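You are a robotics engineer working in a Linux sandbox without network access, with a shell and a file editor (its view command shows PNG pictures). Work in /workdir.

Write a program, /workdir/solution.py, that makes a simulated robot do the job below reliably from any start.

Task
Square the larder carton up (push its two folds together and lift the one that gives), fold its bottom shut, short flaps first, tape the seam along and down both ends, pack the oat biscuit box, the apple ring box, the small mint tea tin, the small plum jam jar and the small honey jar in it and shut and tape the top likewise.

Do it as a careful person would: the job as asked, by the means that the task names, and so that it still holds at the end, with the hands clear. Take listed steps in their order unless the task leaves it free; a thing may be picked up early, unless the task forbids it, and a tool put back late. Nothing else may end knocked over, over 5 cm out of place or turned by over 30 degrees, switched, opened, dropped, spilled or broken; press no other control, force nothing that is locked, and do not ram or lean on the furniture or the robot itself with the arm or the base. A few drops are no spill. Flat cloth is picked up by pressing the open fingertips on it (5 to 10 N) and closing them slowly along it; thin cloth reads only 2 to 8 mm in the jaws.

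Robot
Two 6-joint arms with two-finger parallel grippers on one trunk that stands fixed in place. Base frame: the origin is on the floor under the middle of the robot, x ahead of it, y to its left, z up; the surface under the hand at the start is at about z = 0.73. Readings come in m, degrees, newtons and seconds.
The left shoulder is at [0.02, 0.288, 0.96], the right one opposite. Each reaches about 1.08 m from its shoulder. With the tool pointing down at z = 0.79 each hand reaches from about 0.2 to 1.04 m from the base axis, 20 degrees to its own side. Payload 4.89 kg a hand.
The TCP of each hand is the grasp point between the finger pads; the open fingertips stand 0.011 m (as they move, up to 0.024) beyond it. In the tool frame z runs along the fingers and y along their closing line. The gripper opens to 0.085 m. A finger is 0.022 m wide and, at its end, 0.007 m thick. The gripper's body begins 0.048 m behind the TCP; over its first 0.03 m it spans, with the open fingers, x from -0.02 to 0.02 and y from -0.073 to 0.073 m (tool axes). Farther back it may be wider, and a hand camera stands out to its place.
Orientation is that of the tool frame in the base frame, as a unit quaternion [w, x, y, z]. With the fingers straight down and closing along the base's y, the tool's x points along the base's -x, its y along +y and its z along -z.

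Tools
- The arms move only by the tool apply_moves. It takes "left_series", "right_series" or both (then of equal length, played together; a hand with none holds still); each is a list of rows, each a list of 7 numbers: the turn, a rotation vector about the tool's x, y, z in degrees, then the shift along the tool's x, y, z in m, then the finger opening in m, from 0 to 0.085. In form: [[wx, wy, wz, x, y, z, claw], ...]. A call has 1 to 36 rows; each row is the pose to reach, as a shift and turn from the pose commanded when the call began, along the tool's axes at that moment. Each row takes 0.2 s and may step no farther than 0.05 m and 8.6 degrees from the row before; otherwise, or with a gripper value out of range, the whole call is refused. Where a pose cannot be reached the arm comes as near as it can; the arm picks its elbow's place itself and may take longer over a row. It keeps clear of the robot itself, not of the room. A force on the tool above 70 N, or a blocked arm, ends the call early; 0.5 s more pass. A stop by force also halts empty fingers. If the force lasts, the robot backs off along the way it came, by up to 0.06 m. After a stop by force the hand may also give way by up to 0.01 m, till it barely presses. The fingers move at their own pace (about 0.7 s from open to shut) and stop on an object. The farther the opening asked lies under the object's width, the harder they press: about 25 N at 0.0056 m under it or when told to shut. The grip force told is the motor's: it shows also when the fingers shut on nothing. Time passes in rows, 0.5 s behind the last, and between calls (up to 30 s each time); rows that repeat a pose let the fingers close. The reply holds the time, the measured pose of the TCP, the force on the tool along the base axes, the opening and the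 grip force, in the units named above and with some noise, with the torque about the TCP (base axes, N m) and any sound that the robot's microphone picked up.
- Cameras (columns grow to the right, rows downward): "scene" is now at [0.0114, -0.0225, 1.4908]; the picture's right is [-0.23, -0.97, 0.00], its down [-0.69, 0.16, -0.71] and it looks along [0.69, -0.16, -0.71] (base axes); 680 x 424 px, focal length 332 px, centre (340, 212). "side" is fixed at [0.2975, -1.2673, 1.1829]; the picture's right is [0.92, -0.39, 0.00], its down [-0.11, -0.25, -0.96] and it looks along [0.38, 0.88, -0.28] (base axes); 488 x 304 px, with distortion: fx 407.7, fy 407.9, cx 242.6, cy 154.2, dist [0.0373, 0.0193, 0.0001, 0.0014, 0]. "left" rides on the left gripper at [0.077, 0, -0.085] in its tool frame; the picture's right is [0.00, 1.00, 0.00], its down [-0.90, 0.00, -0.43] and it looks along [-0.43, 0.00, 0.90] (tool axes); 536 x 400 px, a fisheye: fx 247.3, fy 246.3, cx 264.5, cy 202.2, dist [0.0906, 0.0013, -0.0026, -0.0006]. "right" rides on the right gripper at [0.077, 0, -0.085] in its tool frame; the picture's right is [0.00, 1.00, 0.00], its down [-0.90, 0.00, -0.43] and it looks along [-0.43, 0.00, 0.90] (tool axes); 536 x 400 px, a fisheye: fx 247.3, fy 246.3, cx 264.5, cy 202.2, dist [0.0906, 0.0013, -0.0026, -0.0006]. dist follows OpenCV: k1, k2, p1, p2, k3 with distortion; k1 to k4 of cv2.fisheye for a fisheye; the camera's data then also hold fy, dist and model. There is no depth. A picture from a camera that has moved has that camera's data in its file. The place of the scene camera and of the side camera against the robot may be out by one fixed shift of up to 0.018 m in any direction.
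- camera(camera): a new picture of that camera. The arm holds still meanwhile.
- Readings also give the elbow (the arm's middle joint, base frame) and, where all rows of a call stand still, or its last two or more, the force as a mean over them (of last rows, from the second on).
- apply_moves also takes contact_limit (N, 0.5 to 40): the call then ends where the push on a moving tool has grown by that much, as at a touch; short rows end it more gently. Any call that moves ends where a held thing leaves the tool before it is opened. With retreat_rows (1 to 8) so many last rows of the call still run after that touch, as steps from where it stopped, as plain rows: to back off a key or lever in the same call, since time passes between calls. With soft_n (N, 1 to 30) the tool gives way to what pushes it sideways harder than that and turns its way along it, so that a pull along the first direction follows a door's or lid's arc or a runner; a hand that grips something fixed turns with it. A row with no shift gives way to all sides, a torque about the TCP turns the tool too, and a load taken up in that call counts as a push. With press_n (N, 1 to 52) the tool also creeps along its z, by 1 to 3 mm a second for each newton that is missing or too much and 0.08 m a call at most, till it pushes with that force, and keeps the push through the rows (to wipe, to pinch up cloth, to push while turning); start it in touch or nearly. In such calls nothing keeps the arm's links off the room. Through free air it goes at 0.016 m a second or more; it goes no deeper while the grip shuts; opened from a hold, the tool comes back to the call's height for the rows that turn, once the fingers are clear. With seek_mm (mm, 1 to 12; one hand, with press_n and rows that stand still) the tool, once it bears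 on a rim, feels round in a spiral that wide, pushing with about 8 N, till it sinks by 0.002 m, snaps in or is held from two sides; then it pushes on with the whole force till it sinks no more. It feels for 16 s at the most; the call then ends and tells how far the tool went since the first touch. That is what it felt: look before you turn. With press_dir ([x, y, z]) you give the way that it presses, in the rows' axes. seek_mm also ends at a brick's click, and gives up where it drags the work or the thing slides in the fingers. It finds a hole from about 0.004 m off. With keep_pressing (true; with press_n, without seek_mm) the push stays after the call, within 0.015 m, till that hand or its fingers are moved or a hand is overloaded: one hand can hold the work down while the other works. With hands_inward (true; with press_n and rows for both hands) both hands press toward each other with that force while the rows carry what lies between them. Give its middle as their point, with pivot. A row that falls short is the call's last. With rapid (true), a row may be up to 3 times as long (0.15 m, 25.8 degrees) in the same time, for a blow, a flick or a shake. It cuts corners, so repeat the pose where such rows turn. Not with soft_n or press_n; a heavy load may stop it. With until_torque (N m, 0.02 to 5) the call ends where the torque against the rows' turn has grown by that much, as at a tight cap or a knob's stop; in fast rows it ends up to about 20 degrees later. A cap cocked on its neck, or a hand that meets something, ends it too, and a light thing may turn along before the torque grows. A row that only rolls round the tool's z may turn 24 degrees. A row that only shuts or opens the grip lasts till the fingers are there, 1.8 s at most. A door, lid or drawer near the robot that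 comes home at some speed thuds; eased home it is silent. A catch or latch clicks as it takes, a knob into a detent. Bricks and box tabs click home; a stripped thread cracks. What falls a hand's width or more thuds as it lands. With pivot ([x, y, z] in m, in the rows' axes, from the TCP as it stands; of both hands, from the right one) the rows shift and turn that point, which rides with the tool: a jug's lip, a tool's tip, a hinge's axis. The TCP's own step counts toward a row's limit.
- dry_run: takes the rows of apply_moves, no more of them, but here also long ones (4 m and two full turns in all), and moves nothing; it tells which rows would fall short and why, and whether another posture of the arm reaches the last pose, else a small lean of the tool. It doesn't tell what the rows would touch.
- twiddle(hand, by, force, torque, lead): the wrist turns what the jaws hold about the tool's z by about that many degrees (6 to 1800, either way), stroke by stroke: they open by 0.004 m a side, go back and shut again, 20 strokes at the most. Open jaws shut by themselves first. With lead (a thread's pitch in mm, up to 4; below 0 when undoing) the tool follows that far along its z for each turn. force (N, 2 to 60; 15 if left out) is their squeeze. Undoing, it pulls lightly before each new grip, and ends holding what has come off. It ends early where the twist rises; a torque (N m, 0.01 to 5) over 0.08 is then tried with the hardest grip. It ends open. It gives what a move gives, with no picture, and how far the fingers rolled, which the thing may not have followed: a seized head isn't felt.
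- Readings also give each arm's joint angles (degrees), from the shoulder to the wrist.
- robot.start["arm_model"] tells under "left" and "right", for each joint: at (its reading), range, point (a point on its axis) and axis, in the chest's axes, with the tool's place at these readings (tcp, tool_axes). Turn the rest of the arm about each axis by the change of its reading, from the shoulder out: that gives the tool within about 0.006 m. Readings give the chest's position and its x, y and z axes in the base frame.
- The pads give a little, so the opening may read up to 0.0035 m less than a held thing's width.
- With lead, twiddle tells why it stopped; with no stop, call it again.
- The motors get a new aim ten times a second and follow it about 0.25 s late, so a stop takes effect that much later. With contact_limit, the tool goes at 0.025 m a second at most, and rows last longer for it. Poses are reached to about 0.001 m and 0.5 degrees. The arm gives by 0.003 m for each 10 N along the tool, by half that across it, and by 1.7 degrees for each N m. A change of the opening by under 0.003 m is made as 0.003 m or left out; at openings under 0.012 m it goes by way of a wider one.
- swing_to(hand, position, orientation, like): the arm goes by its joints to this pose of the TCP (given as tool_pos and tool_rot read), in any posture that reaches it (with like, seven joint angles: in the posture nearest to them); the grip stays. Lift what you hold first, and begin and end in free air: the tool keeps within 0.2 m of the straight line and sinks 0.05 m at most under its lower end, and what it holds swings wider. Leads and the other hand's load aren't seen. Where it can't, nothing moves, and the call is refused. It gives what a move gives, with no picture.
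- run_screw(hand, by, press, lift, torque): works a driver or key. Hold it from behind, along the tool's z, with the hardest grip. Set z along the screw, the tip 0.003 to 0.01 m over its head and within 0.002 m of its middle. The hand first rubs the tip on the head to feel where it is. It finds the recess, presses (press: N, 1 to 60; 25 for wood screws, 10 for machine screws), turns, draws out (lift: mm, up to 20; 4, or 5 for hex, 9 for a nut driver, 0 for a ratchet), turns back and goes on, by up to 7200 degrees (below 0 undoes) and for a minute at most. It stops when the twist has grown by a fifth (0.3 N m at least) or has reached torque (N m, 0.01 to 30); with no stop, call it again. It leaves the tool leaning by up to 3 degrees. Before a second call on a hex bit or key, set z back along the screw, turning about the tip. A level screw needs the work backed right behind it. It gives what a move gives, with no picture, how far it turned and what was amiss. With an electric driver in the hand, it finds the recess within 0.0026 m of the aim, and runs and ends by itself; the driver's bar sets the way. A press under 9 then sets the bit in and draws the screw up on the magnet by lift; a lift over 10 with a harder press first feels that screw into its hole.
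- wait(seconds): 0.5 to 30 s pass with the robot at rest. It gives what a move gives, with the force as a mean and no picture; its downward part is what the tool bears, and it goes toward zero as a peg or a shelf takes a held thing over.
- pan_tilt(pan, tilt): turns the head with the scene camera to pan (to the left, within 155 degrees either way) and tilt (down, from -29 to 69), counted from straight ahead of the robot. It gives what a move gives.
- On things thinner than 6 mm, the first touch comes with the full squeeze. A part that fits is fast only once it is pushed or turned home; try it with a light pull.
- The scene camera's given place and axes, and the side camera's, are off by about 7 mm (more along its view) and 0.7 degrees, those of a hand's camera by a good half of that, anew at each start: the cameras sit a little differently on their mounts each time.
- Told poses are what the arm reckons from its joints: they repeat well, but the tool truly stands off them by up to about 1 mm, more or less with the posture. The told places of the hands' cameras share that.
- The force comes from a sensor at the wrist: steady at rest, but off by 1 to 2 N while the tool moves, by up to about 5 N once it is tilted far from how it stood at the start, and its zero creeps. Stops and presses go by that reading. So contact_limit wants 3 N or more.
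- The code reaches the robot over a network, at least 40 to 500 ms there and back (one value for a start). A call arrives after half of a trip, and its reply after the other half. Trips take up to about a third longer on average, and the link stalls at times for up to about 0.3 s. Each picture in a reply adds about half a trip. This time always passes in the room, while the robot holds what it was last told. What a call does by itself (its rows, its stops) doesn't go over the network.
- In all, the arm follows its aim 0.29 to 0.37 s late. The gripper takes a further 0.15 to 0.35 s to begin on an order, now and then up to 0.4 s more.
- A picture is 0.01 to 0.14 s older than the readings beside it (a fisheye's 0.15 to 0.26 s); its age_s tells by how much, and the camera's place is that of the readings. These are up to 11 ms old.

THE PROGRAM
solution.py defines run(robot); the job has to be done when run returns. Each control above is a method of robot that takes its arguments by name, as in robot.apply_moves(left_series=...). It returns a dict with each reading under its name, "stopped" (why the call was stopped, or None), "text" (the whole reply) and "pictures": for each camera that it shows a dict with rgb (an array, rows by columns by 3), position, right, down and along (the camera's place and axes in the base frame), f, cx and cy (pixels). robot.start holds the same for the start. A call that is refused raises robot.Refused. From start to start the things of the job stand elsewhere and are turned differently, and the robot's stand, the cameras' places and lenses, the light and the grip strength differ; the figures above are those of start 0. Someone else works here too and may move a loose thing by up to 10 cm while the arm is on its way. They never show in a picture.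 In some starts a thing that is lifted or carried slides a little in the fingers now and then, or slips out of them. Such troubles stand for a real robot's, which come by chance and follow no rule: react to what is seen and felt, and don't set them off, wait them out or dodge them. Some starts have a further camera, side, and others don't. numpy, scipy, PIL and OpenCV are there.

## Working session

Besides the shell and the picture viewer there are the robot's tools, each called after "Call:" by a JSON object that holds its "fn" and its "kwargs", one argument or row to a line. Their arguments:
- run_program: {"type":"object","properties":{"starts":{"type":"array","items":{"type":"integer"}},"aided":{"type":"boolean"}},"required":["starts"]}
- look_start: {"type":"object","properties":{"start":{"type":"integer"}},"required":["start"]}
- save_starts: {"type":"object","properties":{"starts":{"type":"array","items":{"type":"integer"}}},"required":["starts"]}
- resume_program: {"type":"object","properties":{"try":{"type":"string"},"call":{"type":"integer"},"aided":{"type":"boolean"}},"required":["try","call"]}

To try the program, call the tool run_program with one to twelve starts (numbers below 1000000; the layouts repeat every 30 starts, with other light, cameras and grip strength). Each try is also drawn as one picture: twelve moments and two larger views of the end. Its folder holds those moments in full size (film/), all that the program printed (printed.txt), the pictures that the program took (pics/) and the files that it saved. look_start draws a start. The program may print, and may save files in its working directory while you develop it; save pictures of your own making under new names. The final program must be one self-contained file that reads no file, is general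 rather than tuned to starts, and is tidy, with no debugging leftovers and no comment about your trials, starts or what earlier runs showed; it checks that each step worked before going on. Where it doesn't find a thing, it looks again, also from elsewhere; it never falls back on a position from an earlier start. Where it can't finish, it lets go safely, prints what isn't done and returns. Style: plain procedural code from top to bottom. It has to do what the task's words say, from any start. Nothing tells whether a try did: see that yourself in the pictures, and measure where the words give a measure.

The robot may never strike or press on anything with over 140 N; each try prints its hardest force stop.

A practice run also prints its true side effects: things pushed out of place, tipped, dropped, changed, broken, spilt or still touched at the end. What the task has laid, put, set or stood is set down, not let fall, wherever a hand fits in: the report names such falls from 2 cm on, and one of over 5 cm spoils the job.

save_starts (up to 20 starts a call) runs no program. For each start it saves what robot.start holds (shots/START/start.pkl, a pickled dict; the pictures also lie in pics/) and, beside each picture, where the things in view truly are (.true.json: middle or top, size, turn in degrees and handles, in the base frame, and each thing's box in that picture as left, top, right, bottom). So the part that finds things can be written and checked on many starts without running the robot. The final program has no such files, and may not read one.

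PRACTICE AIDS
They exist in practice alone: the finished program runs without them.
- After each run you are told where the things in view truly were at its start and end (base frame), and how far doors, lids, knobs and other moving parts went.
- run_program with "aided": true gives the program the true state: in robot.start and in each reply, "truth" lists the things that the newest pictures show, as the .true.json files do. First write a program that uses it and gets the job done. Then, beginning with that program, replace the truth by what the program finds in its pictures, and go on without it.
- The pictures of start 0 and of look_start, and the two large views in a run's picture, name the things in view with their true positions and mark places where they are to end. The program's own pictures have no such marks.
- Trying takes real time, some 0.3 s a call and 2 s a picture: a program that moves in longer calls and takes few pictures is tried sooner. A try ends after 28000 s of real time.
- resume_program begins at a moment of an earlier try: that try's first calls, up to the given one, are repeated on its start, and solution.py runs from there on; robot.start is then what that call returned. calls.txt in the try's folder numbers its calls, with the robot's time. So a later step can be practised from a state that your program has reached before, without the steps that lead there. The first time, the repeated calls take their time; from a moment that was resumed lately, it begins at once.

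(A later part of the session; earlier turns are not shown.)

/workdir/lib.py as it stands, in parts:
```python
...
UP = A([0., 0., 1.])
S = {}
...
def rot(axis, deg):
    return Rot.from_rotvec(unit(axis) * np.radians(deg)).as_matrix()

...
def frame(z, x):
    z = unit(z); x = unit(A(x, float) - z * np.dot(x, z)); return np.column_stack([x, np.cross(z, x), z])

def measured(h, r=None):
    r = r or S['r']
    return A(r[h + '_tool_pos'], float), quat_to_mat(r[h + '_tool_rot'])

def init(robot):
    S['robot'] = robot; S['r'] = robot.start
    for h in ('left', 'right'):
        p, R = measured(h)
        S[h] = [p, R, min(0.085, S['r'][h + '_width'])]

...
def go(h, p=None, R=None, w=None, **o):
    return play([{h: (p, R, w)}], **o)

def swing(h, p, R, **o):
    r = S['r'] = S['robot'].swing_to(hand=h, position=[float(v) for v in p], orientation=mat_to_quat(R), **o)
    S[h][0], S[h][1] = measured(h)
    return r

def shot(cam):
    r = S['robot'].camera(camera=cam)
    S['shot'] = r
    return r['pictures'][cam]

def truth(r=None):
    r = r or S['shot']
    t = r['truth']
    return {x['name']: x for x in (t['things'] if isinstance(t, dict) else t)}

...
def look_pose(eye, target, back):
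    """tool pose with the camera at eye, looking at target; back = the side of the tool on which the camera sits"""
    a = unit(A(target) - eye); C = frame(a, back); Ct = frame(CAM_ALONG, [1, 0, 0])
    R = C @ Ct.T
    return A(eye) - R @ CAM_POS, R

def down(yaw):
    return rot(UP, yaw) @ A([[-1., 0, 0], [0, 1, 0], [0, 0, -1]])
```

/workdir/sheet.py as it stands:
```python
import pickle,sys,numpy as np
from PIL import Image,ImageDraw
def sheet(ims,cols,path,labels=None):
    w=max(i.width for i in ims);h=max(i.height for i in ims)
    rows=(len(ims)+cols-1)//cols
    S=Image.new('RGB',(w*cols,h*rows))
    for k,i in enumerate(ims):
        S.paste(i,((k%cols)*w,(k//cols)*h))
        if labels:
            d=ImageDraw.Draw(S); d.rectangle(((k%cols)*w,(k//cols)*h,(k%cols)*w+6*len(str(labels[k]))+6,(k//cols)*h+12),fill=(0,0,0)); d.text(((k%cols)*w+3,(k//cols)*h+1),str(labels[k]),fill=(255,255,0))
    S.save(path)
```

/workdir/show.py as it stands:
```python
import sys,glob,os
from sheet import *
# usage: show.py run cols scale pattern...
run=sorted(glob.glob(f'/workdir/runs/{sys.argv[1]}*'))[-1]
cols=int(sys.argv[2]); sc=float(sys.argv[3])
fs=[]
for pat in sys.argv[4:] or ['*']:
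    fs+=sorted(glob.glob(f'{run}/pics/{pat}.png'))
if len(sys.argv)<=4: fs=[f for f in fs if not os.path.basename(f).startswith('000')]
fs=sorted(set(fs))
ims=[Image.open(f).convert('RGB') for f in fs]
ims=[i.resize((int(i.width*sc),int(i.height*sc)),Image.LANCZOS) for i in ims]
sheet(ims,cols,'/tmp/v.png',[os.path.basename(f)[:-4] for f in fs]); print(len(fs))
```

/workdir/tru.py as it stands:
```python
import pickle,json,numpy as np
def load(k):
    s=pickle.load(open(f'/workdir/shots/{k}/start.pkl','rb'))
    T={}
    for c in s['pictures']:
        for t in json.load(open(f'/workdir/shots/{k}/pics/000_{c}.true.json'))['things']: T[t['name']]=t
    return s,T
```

View /tmp/v1.png

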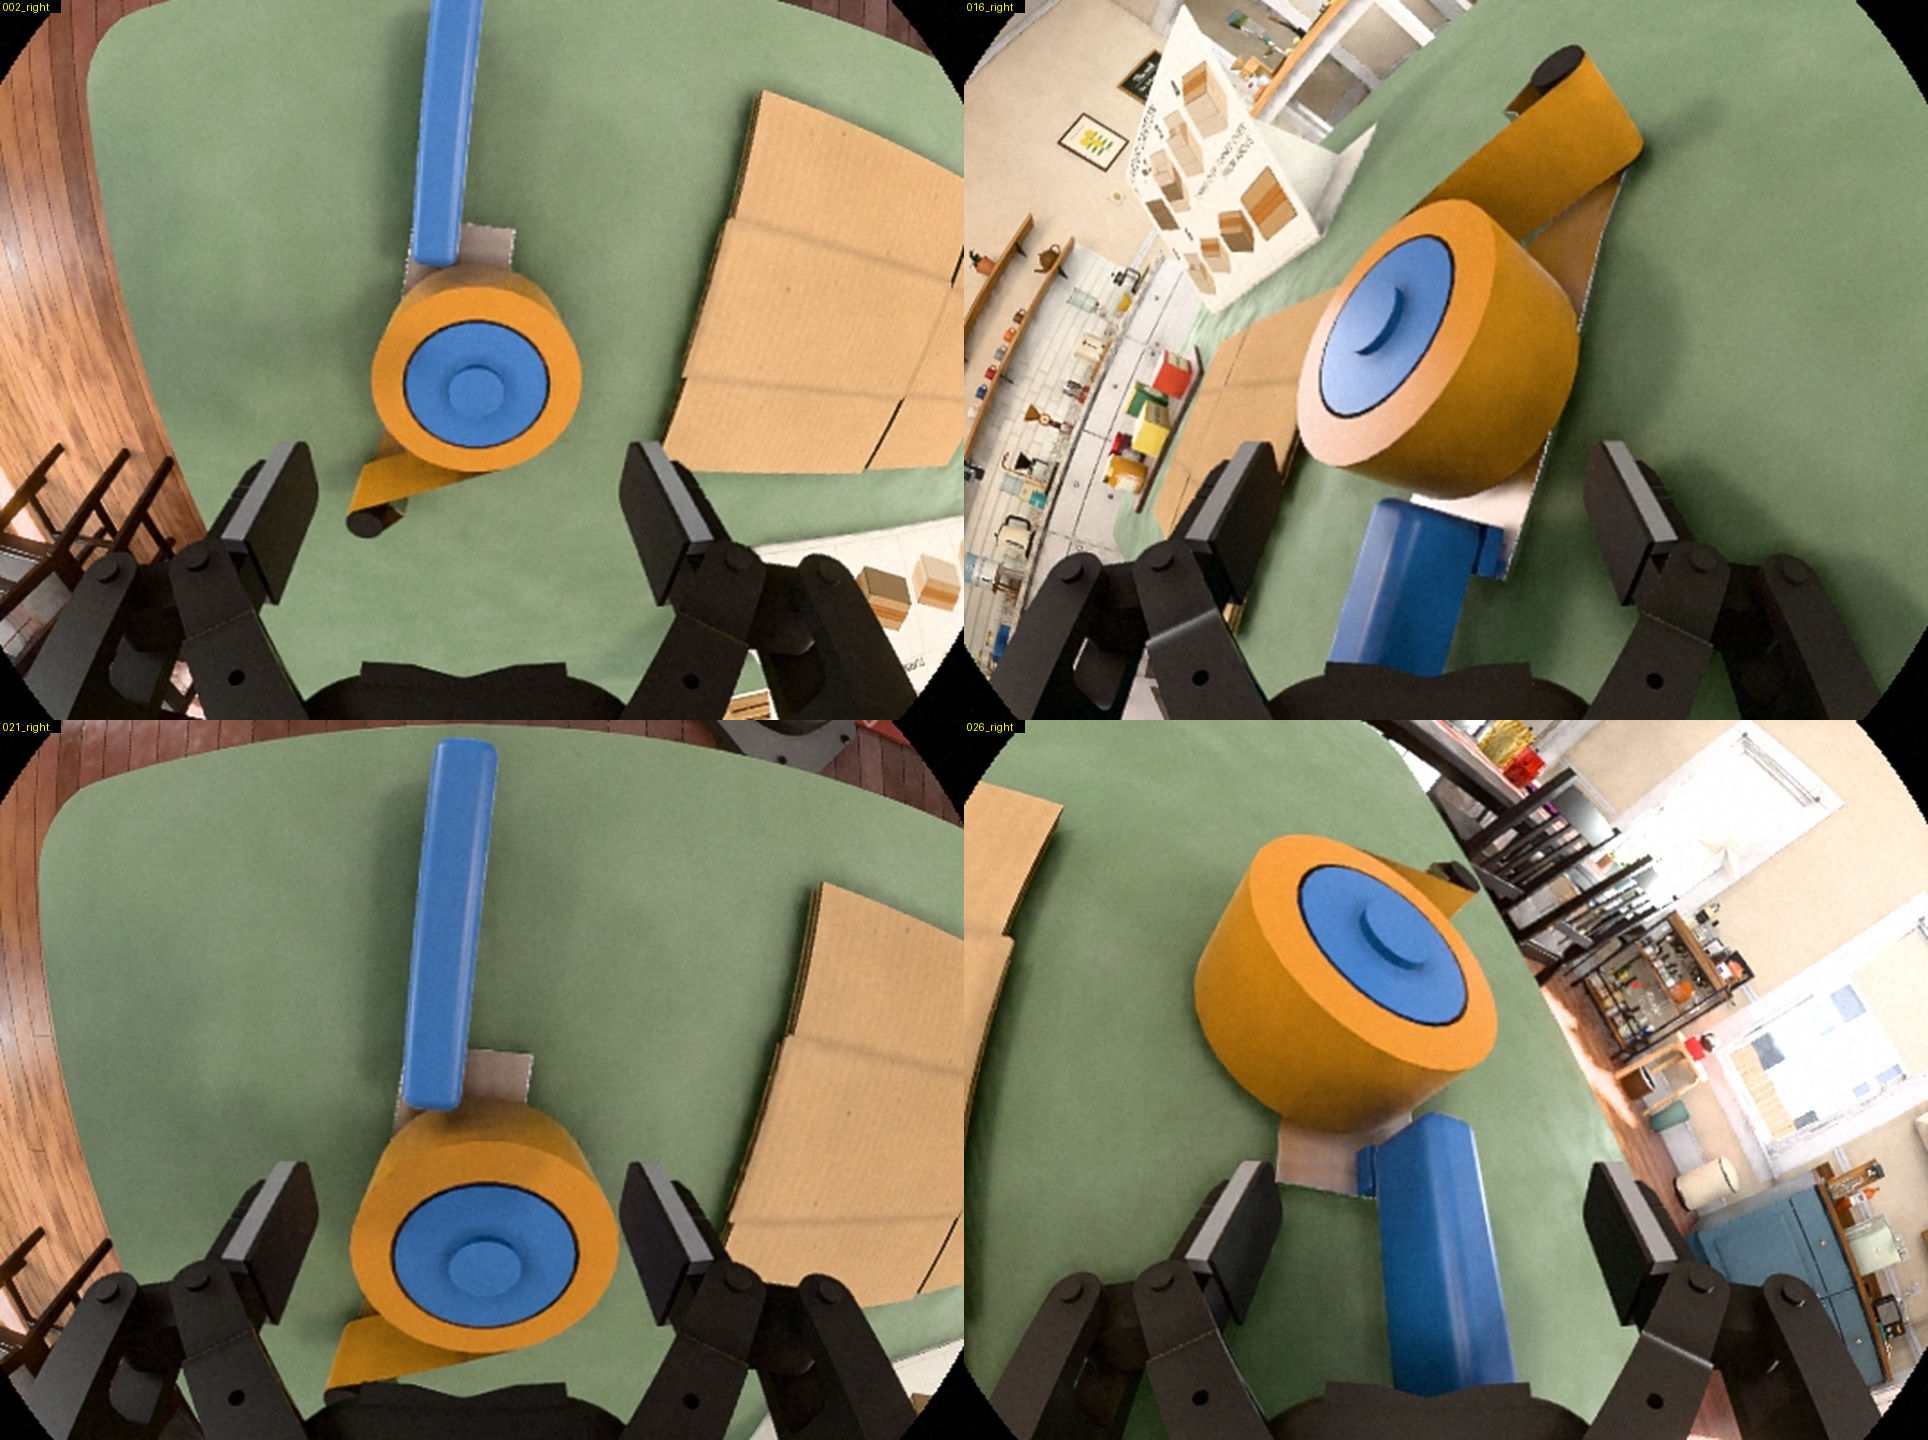

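View /tmp/v.png

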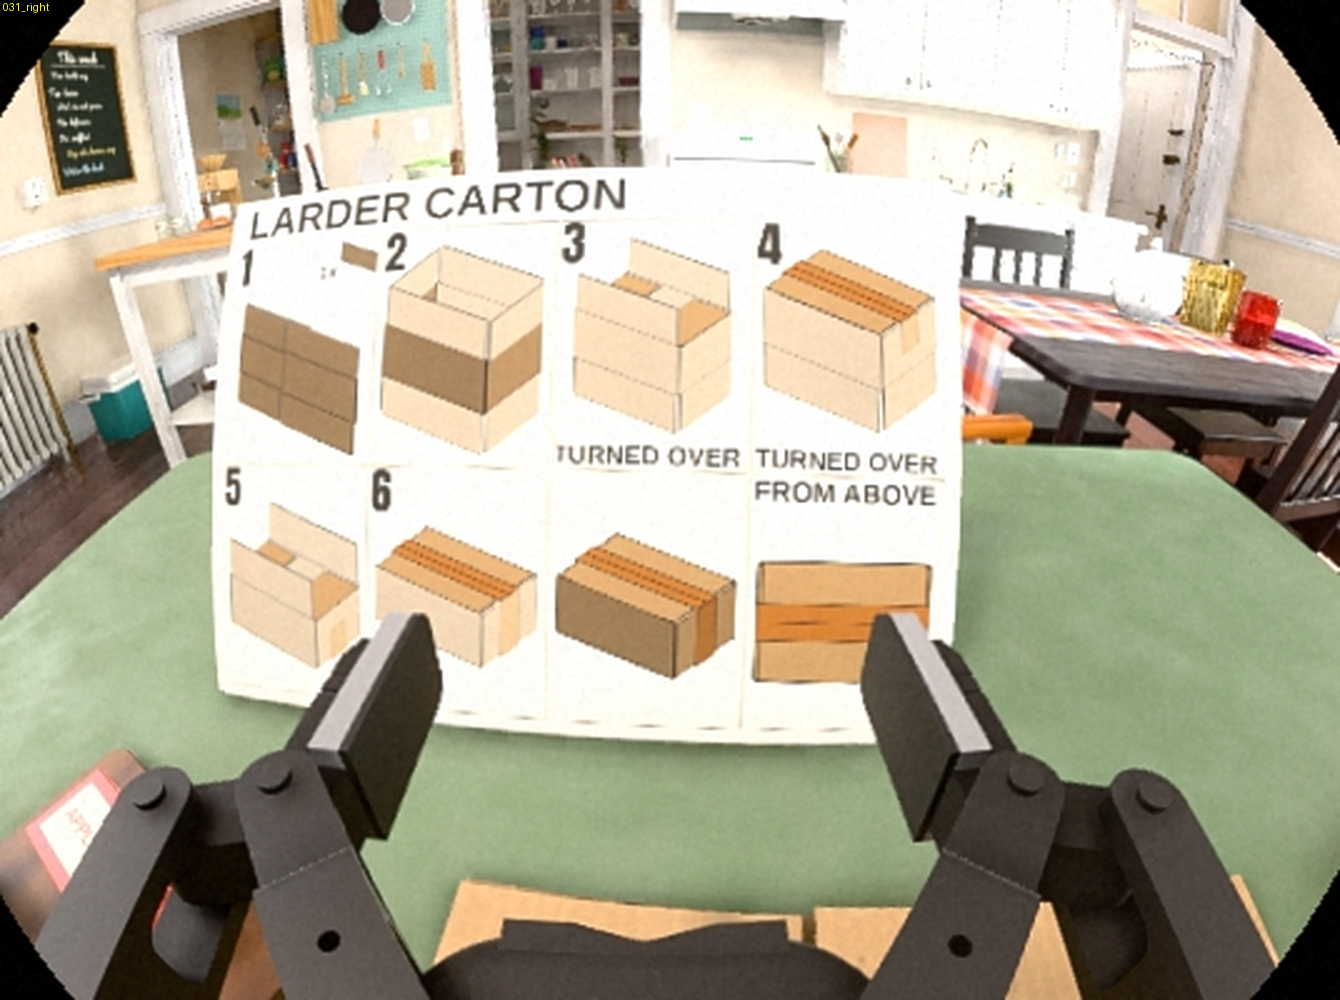

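```bash
cd /workdir; cat > cam.py <<'E'
import numpy as np, cv2, json, glob
from PIL import Image
A=np.array
def loadpic(path):
    d=json.load(open(path.replace('.png','.json')))
    d={k:(A(v) if isinstance(v,list) else v) for k,v in d.items()}
    d['rgb']=np.array(Image.open(path).convert('RGB')); return d
def pic(run,name):
    r=sorted(glob.glob(f'/workdir/runs/{run}*'))[-1]
    return loadpic(sorted(glob.glob(f'{r}/pics/{name}*.png'))[0])
def project(c,P):
    P=np.asarray(P,float); q=(P-c['position'])@np.column_stack([c['right'],c['down'],c['along']])
    x,y,z=q[...,0],q[...,1],q[...,2]
    fy=c.get('fy',c['f'])
    if c.get('model')=='fisheye':
        r=np.hypot(x,y)+1e-12; t=np.arctan2(r,z); k=c['dist']; t2=t*t
        s=t*(1+t2*(k[0]+t2*(k[1]+t2*(k[2]+t2*k[3]))))/r
        u,v=x*s,y*s
    else:
        u,v=x/z,y/z
        if 'dist' in c:
            k=c['dist']; r2=u*u+v*v; f=1+k[0]*r2+k[1]*r2*r2+k[4]*r2**3
            u,v=u*f+2*k[2]*u*v+k[3]*(r2+2*u*u),v*f+k[2]*(r2+2*v*v)+2*k[3]*u*v
    return np.stack([c['cx']+c['f']*u,c['cy']+fy*v],-1)
def ray(c,uv):
    uv=np.asarray(uv,float); u=(uv[...,0]-c['cx'])/c['f']; v=(uv[...,1]-c['cy'])/c.get('fy',c['f'])
    if c.get('model')=='fisheye':
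        rd=np.hypot(u,v)+1e-12; t=rd.copy(); k=c['dist']
        for _ in range(12):
            t2=t*t; t=rd/(1+t2*(k[0]+t2*(k[1]+t2*(k[2]+t2*k[3]))))
        d=np.stack([u/rd*np.sin(t),v/rd*np.sin(t),np.cos(t)],-1)
    else:
        d=np.stack([u,v,np.ones_like(u)],-1); d/=np.linalg.norm(d,axis=-1,keepdims=True)
    return d@np.vstack([c['right'],c['down'],c['along']])
def plane_view(c,o,ex,ey,xr,yr,res,grid=None):
    xs=np.arange(xr[0],xr[1],res); ys=np.arange(yr[1],yr[0],-res)
    P=A(o)+xs[None,:,None]*A(ex)+ys[:,None,None]*A(ey)
    uv=project(c,P).astype(np.float32)
    im=cv2.remap(c['rgb'],uv[...,0],uv[...,1],cv2.INTER_CUBIC)
    if grid:
        ov=im.copy()
        for g in np.arange(np.ceil(xr[0]/grid),xr[1]/grid):
            x=int(round((g*grid-xr[0])/res)); cv2.line(ov,(x,0),(x,im.shape[0]),(255,255,255),1)
            if g%2==0: cv2.putText(im,f'{g*grid*1000:.0f}',(x+2,12),0,0.4,(0,0,0),1); cv2.putText(ov,f'{g*grid*1000:.0f}',(x+2,12),0,0.4,(0,0,0),1)
        for g in np.arange(np.ceil(yr[0]/grid),yr[1]/grid):
            y=int(round((yr[1]-g*grid)/res)); cv2.line(ov,(0,y),(im.shape[1],y),(255,255,255),1)
            if g%2==0: cv2.putText(im,f'{g*grid*1000:.0f}',(2,y-2),0,0.4,(0,0,0),1); cv2.putText(ov,f'{g*grid*1000:.0f}',(2,y-2),0,0.4,(0,0,0),1)
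        im=cv2.addWeighted(im,0.7,ov,0.3,0)
    return im
def save(ims,path='/tmp/v.png',axis=0):
    if isinstance(ims,list): ims=np.concatenate(ims,axis)
    Image.fromarray(ims).save(path)
E
python3 -c "
from cam import *
c=pic('003','002_right')
a=np.radians(-6);ex=[np.cos(a),np.sin(a),0];ey=[-np.sin(a),np.cos(a),0]
save([plane_view(c,[0.756,-0.663,z],ex,ey,(-0.17,0.19),(-0.09,0.08),0.0003,0.01) for z in (0.732,0.784)])
"
```

```text
(no output)
```

View /tmp/v.png

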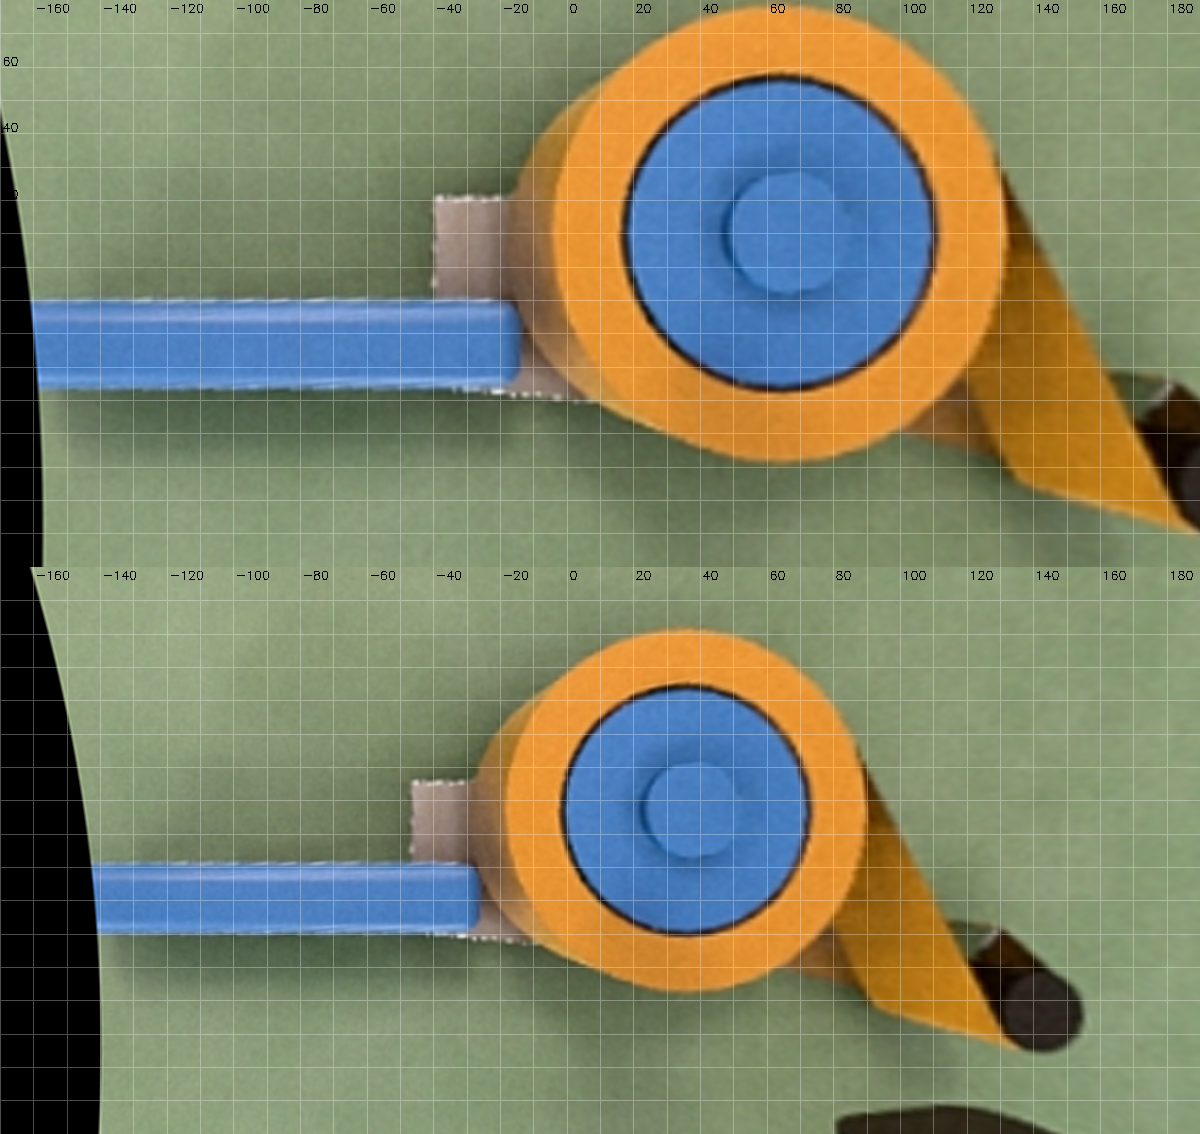

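```bash
cd /workdir; python3 -c "
import pkgutil
print(sorted(m.name for m in pkgutil.iter_modules() if 'site-packages' in str(m.module_finder)))"; which gcc g++ cc
python3 -c "
from tru import *
np.set_printoptions(precision=4,suppress=True)
from scipy.spatial.transform import Rotation as Rot
for k in (0,1,7):
  s,T=load(k)
  for h in ('left','right'):
    m=s['arm_model'][h]; P=np.array(m['point']);X=np.array(m['axis']);q=np.array(m['at']);tcp=np.array(m['tcp']);R=np.array(m['tool_axes']).T
    for i in range(7):
        if i==2: continue
        M=Rot.from_rotvec(-X[i]/np.linalg.norm(X[i])*np.radians(q[i])).as_matrix();o=P[i].copy()
        P[i:]=(P[i:]-o)@M.T+o;X[i:]=X[i:]@M.T;tcp=M@(tcp-o)+o;R=M@R
    print(h);print(np.hstack([P,X]));print(tcp,R.T.ravel())
"
```

```text
['OpenGL', 'PIL', 'absl', 'etils', 'fsspec', 'glfw', 'importlib_resources', 'mujoco', 'numpy', 'scipy', 'typing_extensions', 'zipp']
left
[[ 0.06    0.42    0.      0.      0.     -1.    ]
 [ 0.06    0.282   0.      0.0001  1.      0.    ]
 [ 0.06    0.282   0.      0.      0.      0.    ]
 [ 0.06    0.413   0.425   0.0001  1.      0.    ]
 [ 0.06    0.413   0.8171 -0.0001 -1.     -0.    ]
 [ 0.06    0.286   0.8171  1.     -0.0001  0.    ]
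 [ 0.1599  0.1859  0.8171  0.      1.     -0.    ]]
[0.1599 0.0438 0.8171] [-1.      0.     -0.0001  0.0001 -0.     -1.     -0.     -1.      0.    ]
right
[[ 0.06   -0.42    0.      0.      0.      1.    ]
 [ 0.06   -0.282   0.      0.      1.     -0.    ]
 [ 0.06   -0.282   0.      0.      0.      0.    ]
 [ 0.06   -0.413   0.425   0.      1.      0.    ]
 [ 0.0599 -0.413   0.817  -0.     -1.     -0.    ]
 [ 0.0598 -0.286   0.817  -1.      0.      0.    ]
 [ 0.1599 -0.186   0.8171 -0.0001  1.     -0.0001]]
[ 0.1599 -0.0439  0.817 ] [-1.     -0.0001  0.      0.      0.0001  1.     -0.0001  1.     -0.0001]
left
[[ 0.06    0.42    0.      0.      0.     -1.    ]
 [ 0.06    0.282   0.      0.      1.      0.    ]
 [ 0.06    0.282   0.      0.      0.      0.    ]
 [ 0.0599  0.413   0.425   0.      1.      0.    ]
 [ 0.0599  0.413   0.817  -0.     -1.     -0.    ]
 [ 0.06    0.2859  0.817   1.     -0.      0.    ]
 [ 0.16    0.1859  0.8169  0.0001  1.      0.    ]]
[0.1599 0.0438 0.8169] [-1.      0.0001  0.     -0.      0.     -1.     -0.0001 -1.     -0.    ]
right
[[ 0.06   -0.42    0.      0.      0.      1.    ]
 [ 0.06   -0.282   0.     -0.0001  1.     -0.    ]
 [ 0.06   -0.282   0.      0.      0.      0.    ]
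 [ 0.0599 -0.413   0.425  -0.0001  1.      0.    ]
 [ 0.0599 -0.413   0.8171  0.0001 -1.     -0.    ]
 [ 0.0599 -0.286   0.8171 -1.     -0.0001 -0.0001]
 [ 0.1598 -0.186   0.8171 -0.0001  1.     -0.    ]]
[ 0.1599 -0.0439  0.8171] [-1.     -0.0001 -0.     -0.      0.      1.     -0.0001  1.     -0.    ]
left
[[ 0.06    0.42    0.      0.      0.     -1.    ]
 [ 0.06    0.282   0.      0.      1.     -0.    ]
 [ 0.06    0.282   0.      0.      0.      0.    ]
 [ 0.06    0.413   0.425   0.      1.      0.    ]
 [ 0.06    0.413   0.817  -0.     -1.     -0.    ]
 [ 0.06    0.286   0.817   1.     -0.      0.    ]
 [ 0.1601  0.186   0.817   0.      1.     -0.    ]]
[0.1601 0.044  0.817 ] [-1.  0.  0. -0. -0. -1. -0. -1.  0.]
right
[[ 0.06   -0.42    0.      0.      0.      1.    ]
 [ 0.06   -0.282   0.     -0.      1.     -0.    ]
 [ 0.06   -0.282   0.      0.      0.      0.    ]
 [ 0.06   -0.4131  0.425  -0.      1.      0.    ]
 [ 0.06   -0.413   0.817   0.     -1.      0.    ]
 [ 0.0599 -0.286   0.817  -1.     -0.     -0.0002]
 [ 0.1599 -0.186   0.8171 -0.0001  1.      0.0001]]
[ 0.1599 -0.044   0.817 ] [-1.     -0.0001 -0.0002 -0.0002 -0.0001  1.     -0.0001  1.      0.0001]which: no gcc in (/usr/local/sbin:/usr/local/bin:/usr/sbin:/usr/bin:/sbin:/bin)
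which: no g++ in (/usr/local/sbin:/usr/local/bin:/usr/sbin:/usr/bin:/sbin:/bin)
which: no cc in (/usr/local/sbin:/usr/local/bin:/usr/sbin:/usr/bin:/sbin:/bin)
```

```bash
cd /workdir; cat >> lib.py <<'E'

# ---- arm geometry
LIM = A([[-170, 170], [-95, 112], [2, 164], [-66, 273], [-170, 170], [-175, 175]], float)
def joints(h, r=None):
    q = (r or S['r'])[h + '_joint angles']; return A([q[0], q[1], q[3], q[4], q[5], q[6]], float)

def wrap(a):
    return (a + 180) % 360 - 180

def ik(h, p, R, flip=1):
    """joint angles (deg) or None; flip is the sign of the second wrist joint"""
    s = 1 if h == 'left' else -1
    W = A(p) - 0.242 * R[:, 2] - A([0.06, 0.42 * s, 0.96])
    d = np.hypot(W[0], W[1])
    if d < 0.14: return None
    a = np.arctan2(W[1], W[0]) + s * np.arcsin(0.134 / d)
    er = A([np.cos(a), np.sin(a), 0]); en = A([-np.sin(a), np.cos(a), 0]); z = R[:, 2]
    q6 = flip * np.arccos(np.clip(-s * z @ en, -1, 1))
    v = -flip * (z - (z @ en) * en)
    v = v / max(np.linalg.norm(v), 1e-9); u = np.cross(en, v)
    phi = np.arctan2(-u[2], u @ er)
    x, y = (W - 0.1 * u) @ er, (W - 0.1 * u)[2]
    c = (x * x + y * y - 0.425 ** 2 - 0.392 ** 2) / (2 * 0.425 * 0.392)
    if abs(c) > 1: return None
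    q4 = np.arccos(c); q2 = np.arctan2(x, y) - np.arctan2(0.392 * np.sin(q4), 0.425 + 0.392 * c)
    q5 = (np.degrees(q2 + q4 - phi) + 76) % 360 - 76
    ax = -z if s > 0 else z
    q7 = np.arctan2(np.cross(-u, R[:, 0]) @ ax, -u @ R[:, 0])
    return A([-s * np.degrees(a), np.degrees(q2), np.degrees(q4), q5, np.degrees(q6), np.degrees(q7)])

def skeleton(h, q):
    """shoulder, elbow, wrist points and tool pose for joint angles q"""
    s = 1 if h == 'left' else -1; q = np.radians(q); a = -s * q[0]
    er = A([np.cos(a), np.sin(a), 0]); en = A([-np.sin(a), np.cos(a), 0])
    b = A([0.06, 0.42 * s, 0.96]); e = b + 0.425 * (np.sin(q[1]) * er + np.cos(q[1]) * UP)
    w1 = e + 0.392 * (np.sin(q[1] + q[2]) * er + np.cos(q[1] + q[2]) * UP)
    phi = q[1] + q[2] - q[3]; u = np.cos(phi) * er - np.sin(phi) * UP
    z = -s * np.cos(q[4]) * en - np.sin(q[4]) * np.cross(u, en)
    w2 = w1 - s * 0.134 * en; W = w2 + 0.1 * u
    x = rot(-s * z, np.degrees(q[5])) @ -u
    return dict(base=b, sh=b - s * 0.138 * en, el0=e - s * 0.138 * en, el=e - s * 0.007 * en, w1=w1 - s * 0.007 * en, w2=w2, W=W, p=W + 0.242 * z, R=frame(z, x), en=en, u=u)

def like(q):
    return [float(v) for v in (q[0], q[1], 0, q[2], q[3], q[4], q[5])]

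def report(tag, *hands):
    r = S['r']
    for h in hands or ('left', 'right'):
        p, R = measured(h)
        print(f"[{tag}] t={r['time_s']} {h[0]} p={np.round(p,4).tolist()} err={np.round((p-S[h][0])*1000,1).tolist()} F={r[h+'_contact_force']} T={r[h+'_wrist_torque']} w={r[h+'_width']} g={r[h+'_grip_force']} q={np.round(joints(h)).astype(int).tolist()}", *[l for l in r['text'].split('\n') if 'sound' in l or 'heard' in l])
E
python3 -c "
from lib import *
from tru import load
np.set_printoptions(precision=3,suppress=True)
for k in (0,1,7):
    s,T=load(k)
    for h in ('left','right'):
        p,R=measured(h,s); q=ik(h,p,R); print(q,joints(h,s)); k=skeleton(h,q); print(k['p']-p,np.abs(k['R']-R).max(),k['el'],s[h+'_elbow'])
rng=np.random.default_rng(0)
for h in ('left','right'):
  for i in range(4):
    q=rng.uniform([-50,0,20,-50,-170,-170],[50,90,150,260,170,170]);k=skeleton(h,q);print(ik(h,k['p'],k['R'],np.sign(q[4]))-q)
# gun pointing forward, nose down
for zt,xt in [([1,0,0],[0,0,1]),([0,1,0],[0,0,1]),([1,1,0],[0,0,1])]:
  for f in (1,-1): print(zt,f,ik('right',[0.72,-0.3,0.95],frame(zt,xt),f))
"

```

```text
[17.005  8.129 89.086 97.215 90.    17.005] [17.   8.1 89.1 97.2 90.  17. ]
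[-0.  0.  0.] 5.855511425381801e-17 [0.115 0.396 1.381] [0.1151, 0.3959, 1.381]
[-8.369 11.055 86.412 97.484 90.113 -8.369] [-8.4 11.  86.4 97.5 90.1 -8.4]
[ 0. -0.  0.] 2.40073714560851e-16 [ 0.142 -0.425  1.377] [0.1411, -0.4249, 1.377]
[-51.936 -15.726 123.873 108.147  90.    -51.936] [-52.  -15.8 123.9 108.1  90.  -52. ]
[0. 0. 0.] 2.125722661243425e-16 [-0.006  0.325  1.369] [-0.0061, 0.3248, 1.369]
[  2.232  13.475  89.918 103.508  90.005   2.346] [  2.2  13.5  89.9 103.5  90.    2.3]
[0. 0. 0.] 2.220446049250313e-16 [ 0.159 -0.409  1.373] [0.1588, -0.409, 1.373]
[ 14.038  17.201  92.614 109.927  90.028  14.153] [ 14.   17.2  92.6 109.9  90.   14.1]
[-0.  0. -0.] 4.3281350725621337e-16 [0.18  0.383 1.366] [0.1799, 0.3832, 1.366]
[-14.766  13.315  87.19  100.506  90.    -14.766] [-14.8  13.3  87.2 100.6  90.  -14.8]
[0. 0. 0.] 5.921000156531725e-17 [ 0.156 -0.438  1.374] [0.1559, -0.4381, 1.3739]
[ 0. -0.  0.  0.  0.  0.]
[0. 0. 0. 0. 0. 0.]
[ 0. -0. -0. -0.  0.  0.]
[ 0.  0. -0. -0. -0.  0.]
[-0.  0.  0.  0. -0. -0.]
[ 0.  0. -0. -0.  0.  0.]
[-0. -0.  0. -0.  0.  0.]
[ 0.  0. -0.  0.  0.  0.]
[1, 0, 0] 1 [ -1.929  50.181 116.952 257.133  88.071 180.   ]
[1, 0, 0] -1 [ -1.929  22.689 117.726  50.416 -88.071   0.   ]
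[0, 1, 0] 1 [-21.989  48.175  71.389  29.564  21.989   0.   ]
[0, 1, 0] -1 [-21.989  65.805  70.661 226.466 -21.989 180.   ]
[1, 1, 0] 1 [-21.789  52.63  107.2   249.829  23.211 180.   ]
[1, 1, 0] -1 [-21.789  28.442 107.921  46.363 -23.211   0.   ]
```

```bash
cd /workdir; cat > solution.py <<'E'
import sys, os
sys.path.insert(0, '/workdir')
from lib import *

def run(robot):
    init(robot)
    g = A([0.756, -0.663, 0.759]); G = rot(UP, -6)
    grip = A([-0.047, -0.017, 0.002])
    Rg = G @ down(0)
    go('right', g + G @ grip + [0, 0, 0.1], Rg, 0.05)
    go('right', g + G @ grip, step=0.02)
    report('at', 'right')
    go('right', w=0.0, hold=5); report('grip', 'right')
    shot('right')
    go('right', g + G @ grip + [0, 0, 0.02], step=0.005, hold=3); report('lift', 'right')
    shot('right')
    go('right', g + G @ grip + [0, 0, 0.2], step=0.02, hold=3); report('lift', 'right')
    shot('right')
    def gun_to_tool(P, G2, local):
        return P + G2 @ (grip - local), G2 @ down(0)
    roller = A([0.142, -0.051, 0])
    P = A([0.72, -0.15, 0.98]); G2 = rot(UP, 70)
    go('right', *gun_to_tool(P, G2, roller), hold=3); report('show', 'right')
    p, R = look_pose(P + [0, 0, 0.16], P + [0, 0, 0], [0, 1, 0])
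    print(p, ik('left', p, R))
    go('left', p + [0, 0.1, 0.05], R); go('left', p, R, hold=2); shot('left')
    print(truth().get('blue tape gun'))
    for d in ([0, 0.15, 0.06], [-0.10, 0.11, 0.06]):
        p, R = look_pose(P + d, P + [0, 0, 0], [0, 0, 1])
        print(p, ik('left', p, R))
        go('left', S['left'][0] + [0, 0.08, 0.03])
        try: swing('left', p + [0, 0.06, 0], R)
        except robot.Refused as e: print(e); continue
        go('left', p, R, hold=2); shot('left')
    shot('right'); shot('scene')
    print(truth().get('blue tape gun'))
E
```

```text
(no output)
```

Call:
{"fn": "run_program", "kwargs": {
  "starts": [11],
  "aided": true
}}

```text
start 11: the program ran to its end; ended at 33 s after 22 calls; force stops 0; side effects: lp gun is still touched; picture: runs/004_start11/film.png
truly, at the start (base frame, m): larder carton middle [0.787, -0.259, 0.732], turned -96.0 degrees; oat biscuit box middle [0.791, -0.007, 0.761], turned -116.0 degrees; larder carton inside top [0.742, -0.254, 0.808], turned -96.0 degrees; apple ring box middle [0.882, -0.027, 0.765], turned -116.0 degrees; small mint tea tin middle [0.837, 0.087, 0.774], turned -116.0 degrees; small plum jam jar middle [0.751, 0.114, 0.771], turned -116.0 degrees; small honey jar middle [0.708, 0.028, 0.771], turned -116.0 degrees; larder carton back bottom flap middle [0.682, -0.398, 0.741], turned to 0.0 degrees (shut 90.0, open 0.0); larder carton right bottom flap middle [0.682, -0.434, 0.734], turned to -0.0 degrees (shut 90.0, open 0.0); larder carton back wall middle [0.77, -0.408, 0.741], turned to 178.0 degrees (shut 90.0, open 0.0); larder carton back top flap middle [0.859, -0.418, 0.741], turned to 0.0 degrees (shut 90.0, open 0.0); larder carton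 front bottom flap middle [0.698, -0.249, 0.732], turned to 0.0 degrees (shut 90.0, open 0.0); larder carton left bottom flap middle [0.706, -0.215, 0.738], turned to 0.0 degrees (shut 90.0, open 0.0); blue tape gun middle [0.756, -0.663, 0.759], turned -6.0 degrees; larder carton left wall middle [0.791, -0.224, 0.738], turned to 2.0 degrees (shut 90.0, open 0.0); larder goods board middle [0.81, 0.031, 0.735], turned -116.0 degrees
truly, at the end (base frame, m): larder carton middle [0.787, -0.259, 0.732], turned -96.0 degrees; oat biscuit box middle [0.791, -0.007, 0.761], turned -116.0 degrees; larder carton inside top [0.742, -0.254, 0.808], turned -96.0 degrees; apple ring box middle [0.882, -0.027, 0.765], turned -116.0 degrees; small mint tea tin middle [0.837, 0.087, 0.774], turned -116.0 degrees; small plum jam jar middle [0.751, 0.114, 0.771], turned -116.0 degrees; small honey jar middle [0.708, 0.028, 0.771], turned -116.0 degrees; blue tape gun middle [0.624, -0.262, 0.954], turned 71.0 degrees; larder carton left bottom flap middle [0.706, -0.215, 0.738], turned to 0.0 degrees (shut 90.0, open 0.0); larder carton back bottom flap middle [0.682, -0.398, 0.741], turned to 0.0 degrees (shut 90.0, open 0.0); larder carton front bottom flap middle [0.698, -0.249, 0.732], turned to 0.0 degrees (shut 90.0, open 0.0); larder carton right bottom flap middle [0.682, -0.434, 0.734], turned to -0.0 degrees (shut 90.0, open 0.0); larder carton left wall middle [0.791, -0.224, 0.738], turned to 2.0 degrees (shut 90.0, open 0.0); larder carton back wall middle [0.77, -0.408, 0.741], turned to 178.0 degrees (shut 90.0, open 0.0); larder goods board middle [0.81, 0.031, 0.735], turned -116.0 degrees; larder carton left top flap middle [0.875, -0.233, 0.738], turned to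 0.0 degrees (shut 90.0, open 0.0)
truly, parts that move: larder carton back bottom flap turns from 90 (shut) to 0 (open) degrees: 0 at the start, 0 to 0 on the way, 0 at the end; larder carton right bottom flap turns from 90 (shut) to 0 (open) degrees: -0 at the start, -0 to -0 on the way, -0 at the end; larder carton back wall turns from 90 (shut) to 0 (open) degrees: 178 at the start, 178 to 178 on the way, 178 at the end; larder carton back top flap turns from 90 (shut) to 0 (open) degrees: 0 at the start, 0 to 0 on the way, 0 at the end; larder carton front bottom flap turns from 90 (shut) to 0 (open) degrees: 0 at the start, 0 to 0 on the way, 0 at the end; larder carton left bottom flap turns from 90 (shut) to 0 (open) degrees: 0 at the start, 0 to 0 on the way, 0 at the end; larder carton left wall turns from 90 (shut) to 0 (open) degrees: 2 at the start, 2 to 2 on the way, 2 at the end; larder carton right wall turns from 90 (shut) to 0 (open) degrees: 2 at the start, 2 to 2 on the way, 2 at the end
[at] t=4.2 r p=[0.7075, -0.675, 0.7614] err=[0.0, -0.0, 0.4] F=[0.0, 0.4, 0.6] T=[-0.06, 0.01, -0.01] w=0.0505 g=0.0 q=[-33, 44, 89, 133, 90, -27]
[grip] t=6.8 r p=[0.7075, -0.675, 0.7613] err=[0.0, -0.0, 0.3] F=[0.0, 0.2, 0.7] T=[-0.22, -0.1, 0.03] w=0.022 g=32.6 q=[-33, 44, 89, 133, 90, -27]
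[lift] t=9.3 r p=[0.7078, -0.6752, 0.781] err=[0.3, -0.2, 0.0] F=[0.1, -0.6, -2.5] T=[-0.02, 0.09, 0.01] w=0.022 g=33.0 q=[-33, 42, 88, 131, 90, -27]
[lift] t=12.8 r p=[0.7071, -0.675, 0.9604] err=[-0.4, -0.0, -0.6] F=[0.5, -0.5, -4.8] T=[0.01, 0.38, 0.0] w=0.022 g=32.9 q=[-33, 30, 79, 108, 90, -27]
[show] t=16.5 r p=[0.6234, -0.316, 0.9819] err=[-0.0, -0.0, -0.1] F=[0.4, -1.0, -3.7] T=[-0.14, 0.07, 0.0] w=0.022 g=32.5 q=[-3, 13, 100, 113, 90, -73]
[ 0.72       -0.18297591  1.03015197] None
off left [-0.0225  0.0526 -0.0131]
off left [-0.0233  0.1506  0.0357]
{'name': 'blue tape gun', 'centre': [0.624, -0.262, 0.953], 'size': [0.307, 0.125, 0.058], 'yaw': 71.0, 'tilt': 35, 'foot_top_z': [0.84, 1.066], 'handles': [[0.615, -0.34, 1.007]]}
[ 0.72       -0.08974439  0.96858611] [  11.2765933    73.59480764   50.88929129  232.60682811   11.84895303
 -162.23891999]
[ 0.68021927 -0.1062412   0.968308  ] [  23.7219373    57.69291343   90.5525628   242.05856367   66.0427786
 -178.44976736]
{'name': 'blue tape gun', 'centre': [0.624, -0.262, 0.954], 'size': [0.307, 0.125, 0.058], 'yaw': 71.0, 'tilt': 35, 'foot_top_z': [0.841, 1.066], 'handles': [[0.615, -0.34, 1.008]]}
```

```bash
cd /workdir; python3 show.py 004 3 1.2
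```

```text
8
```

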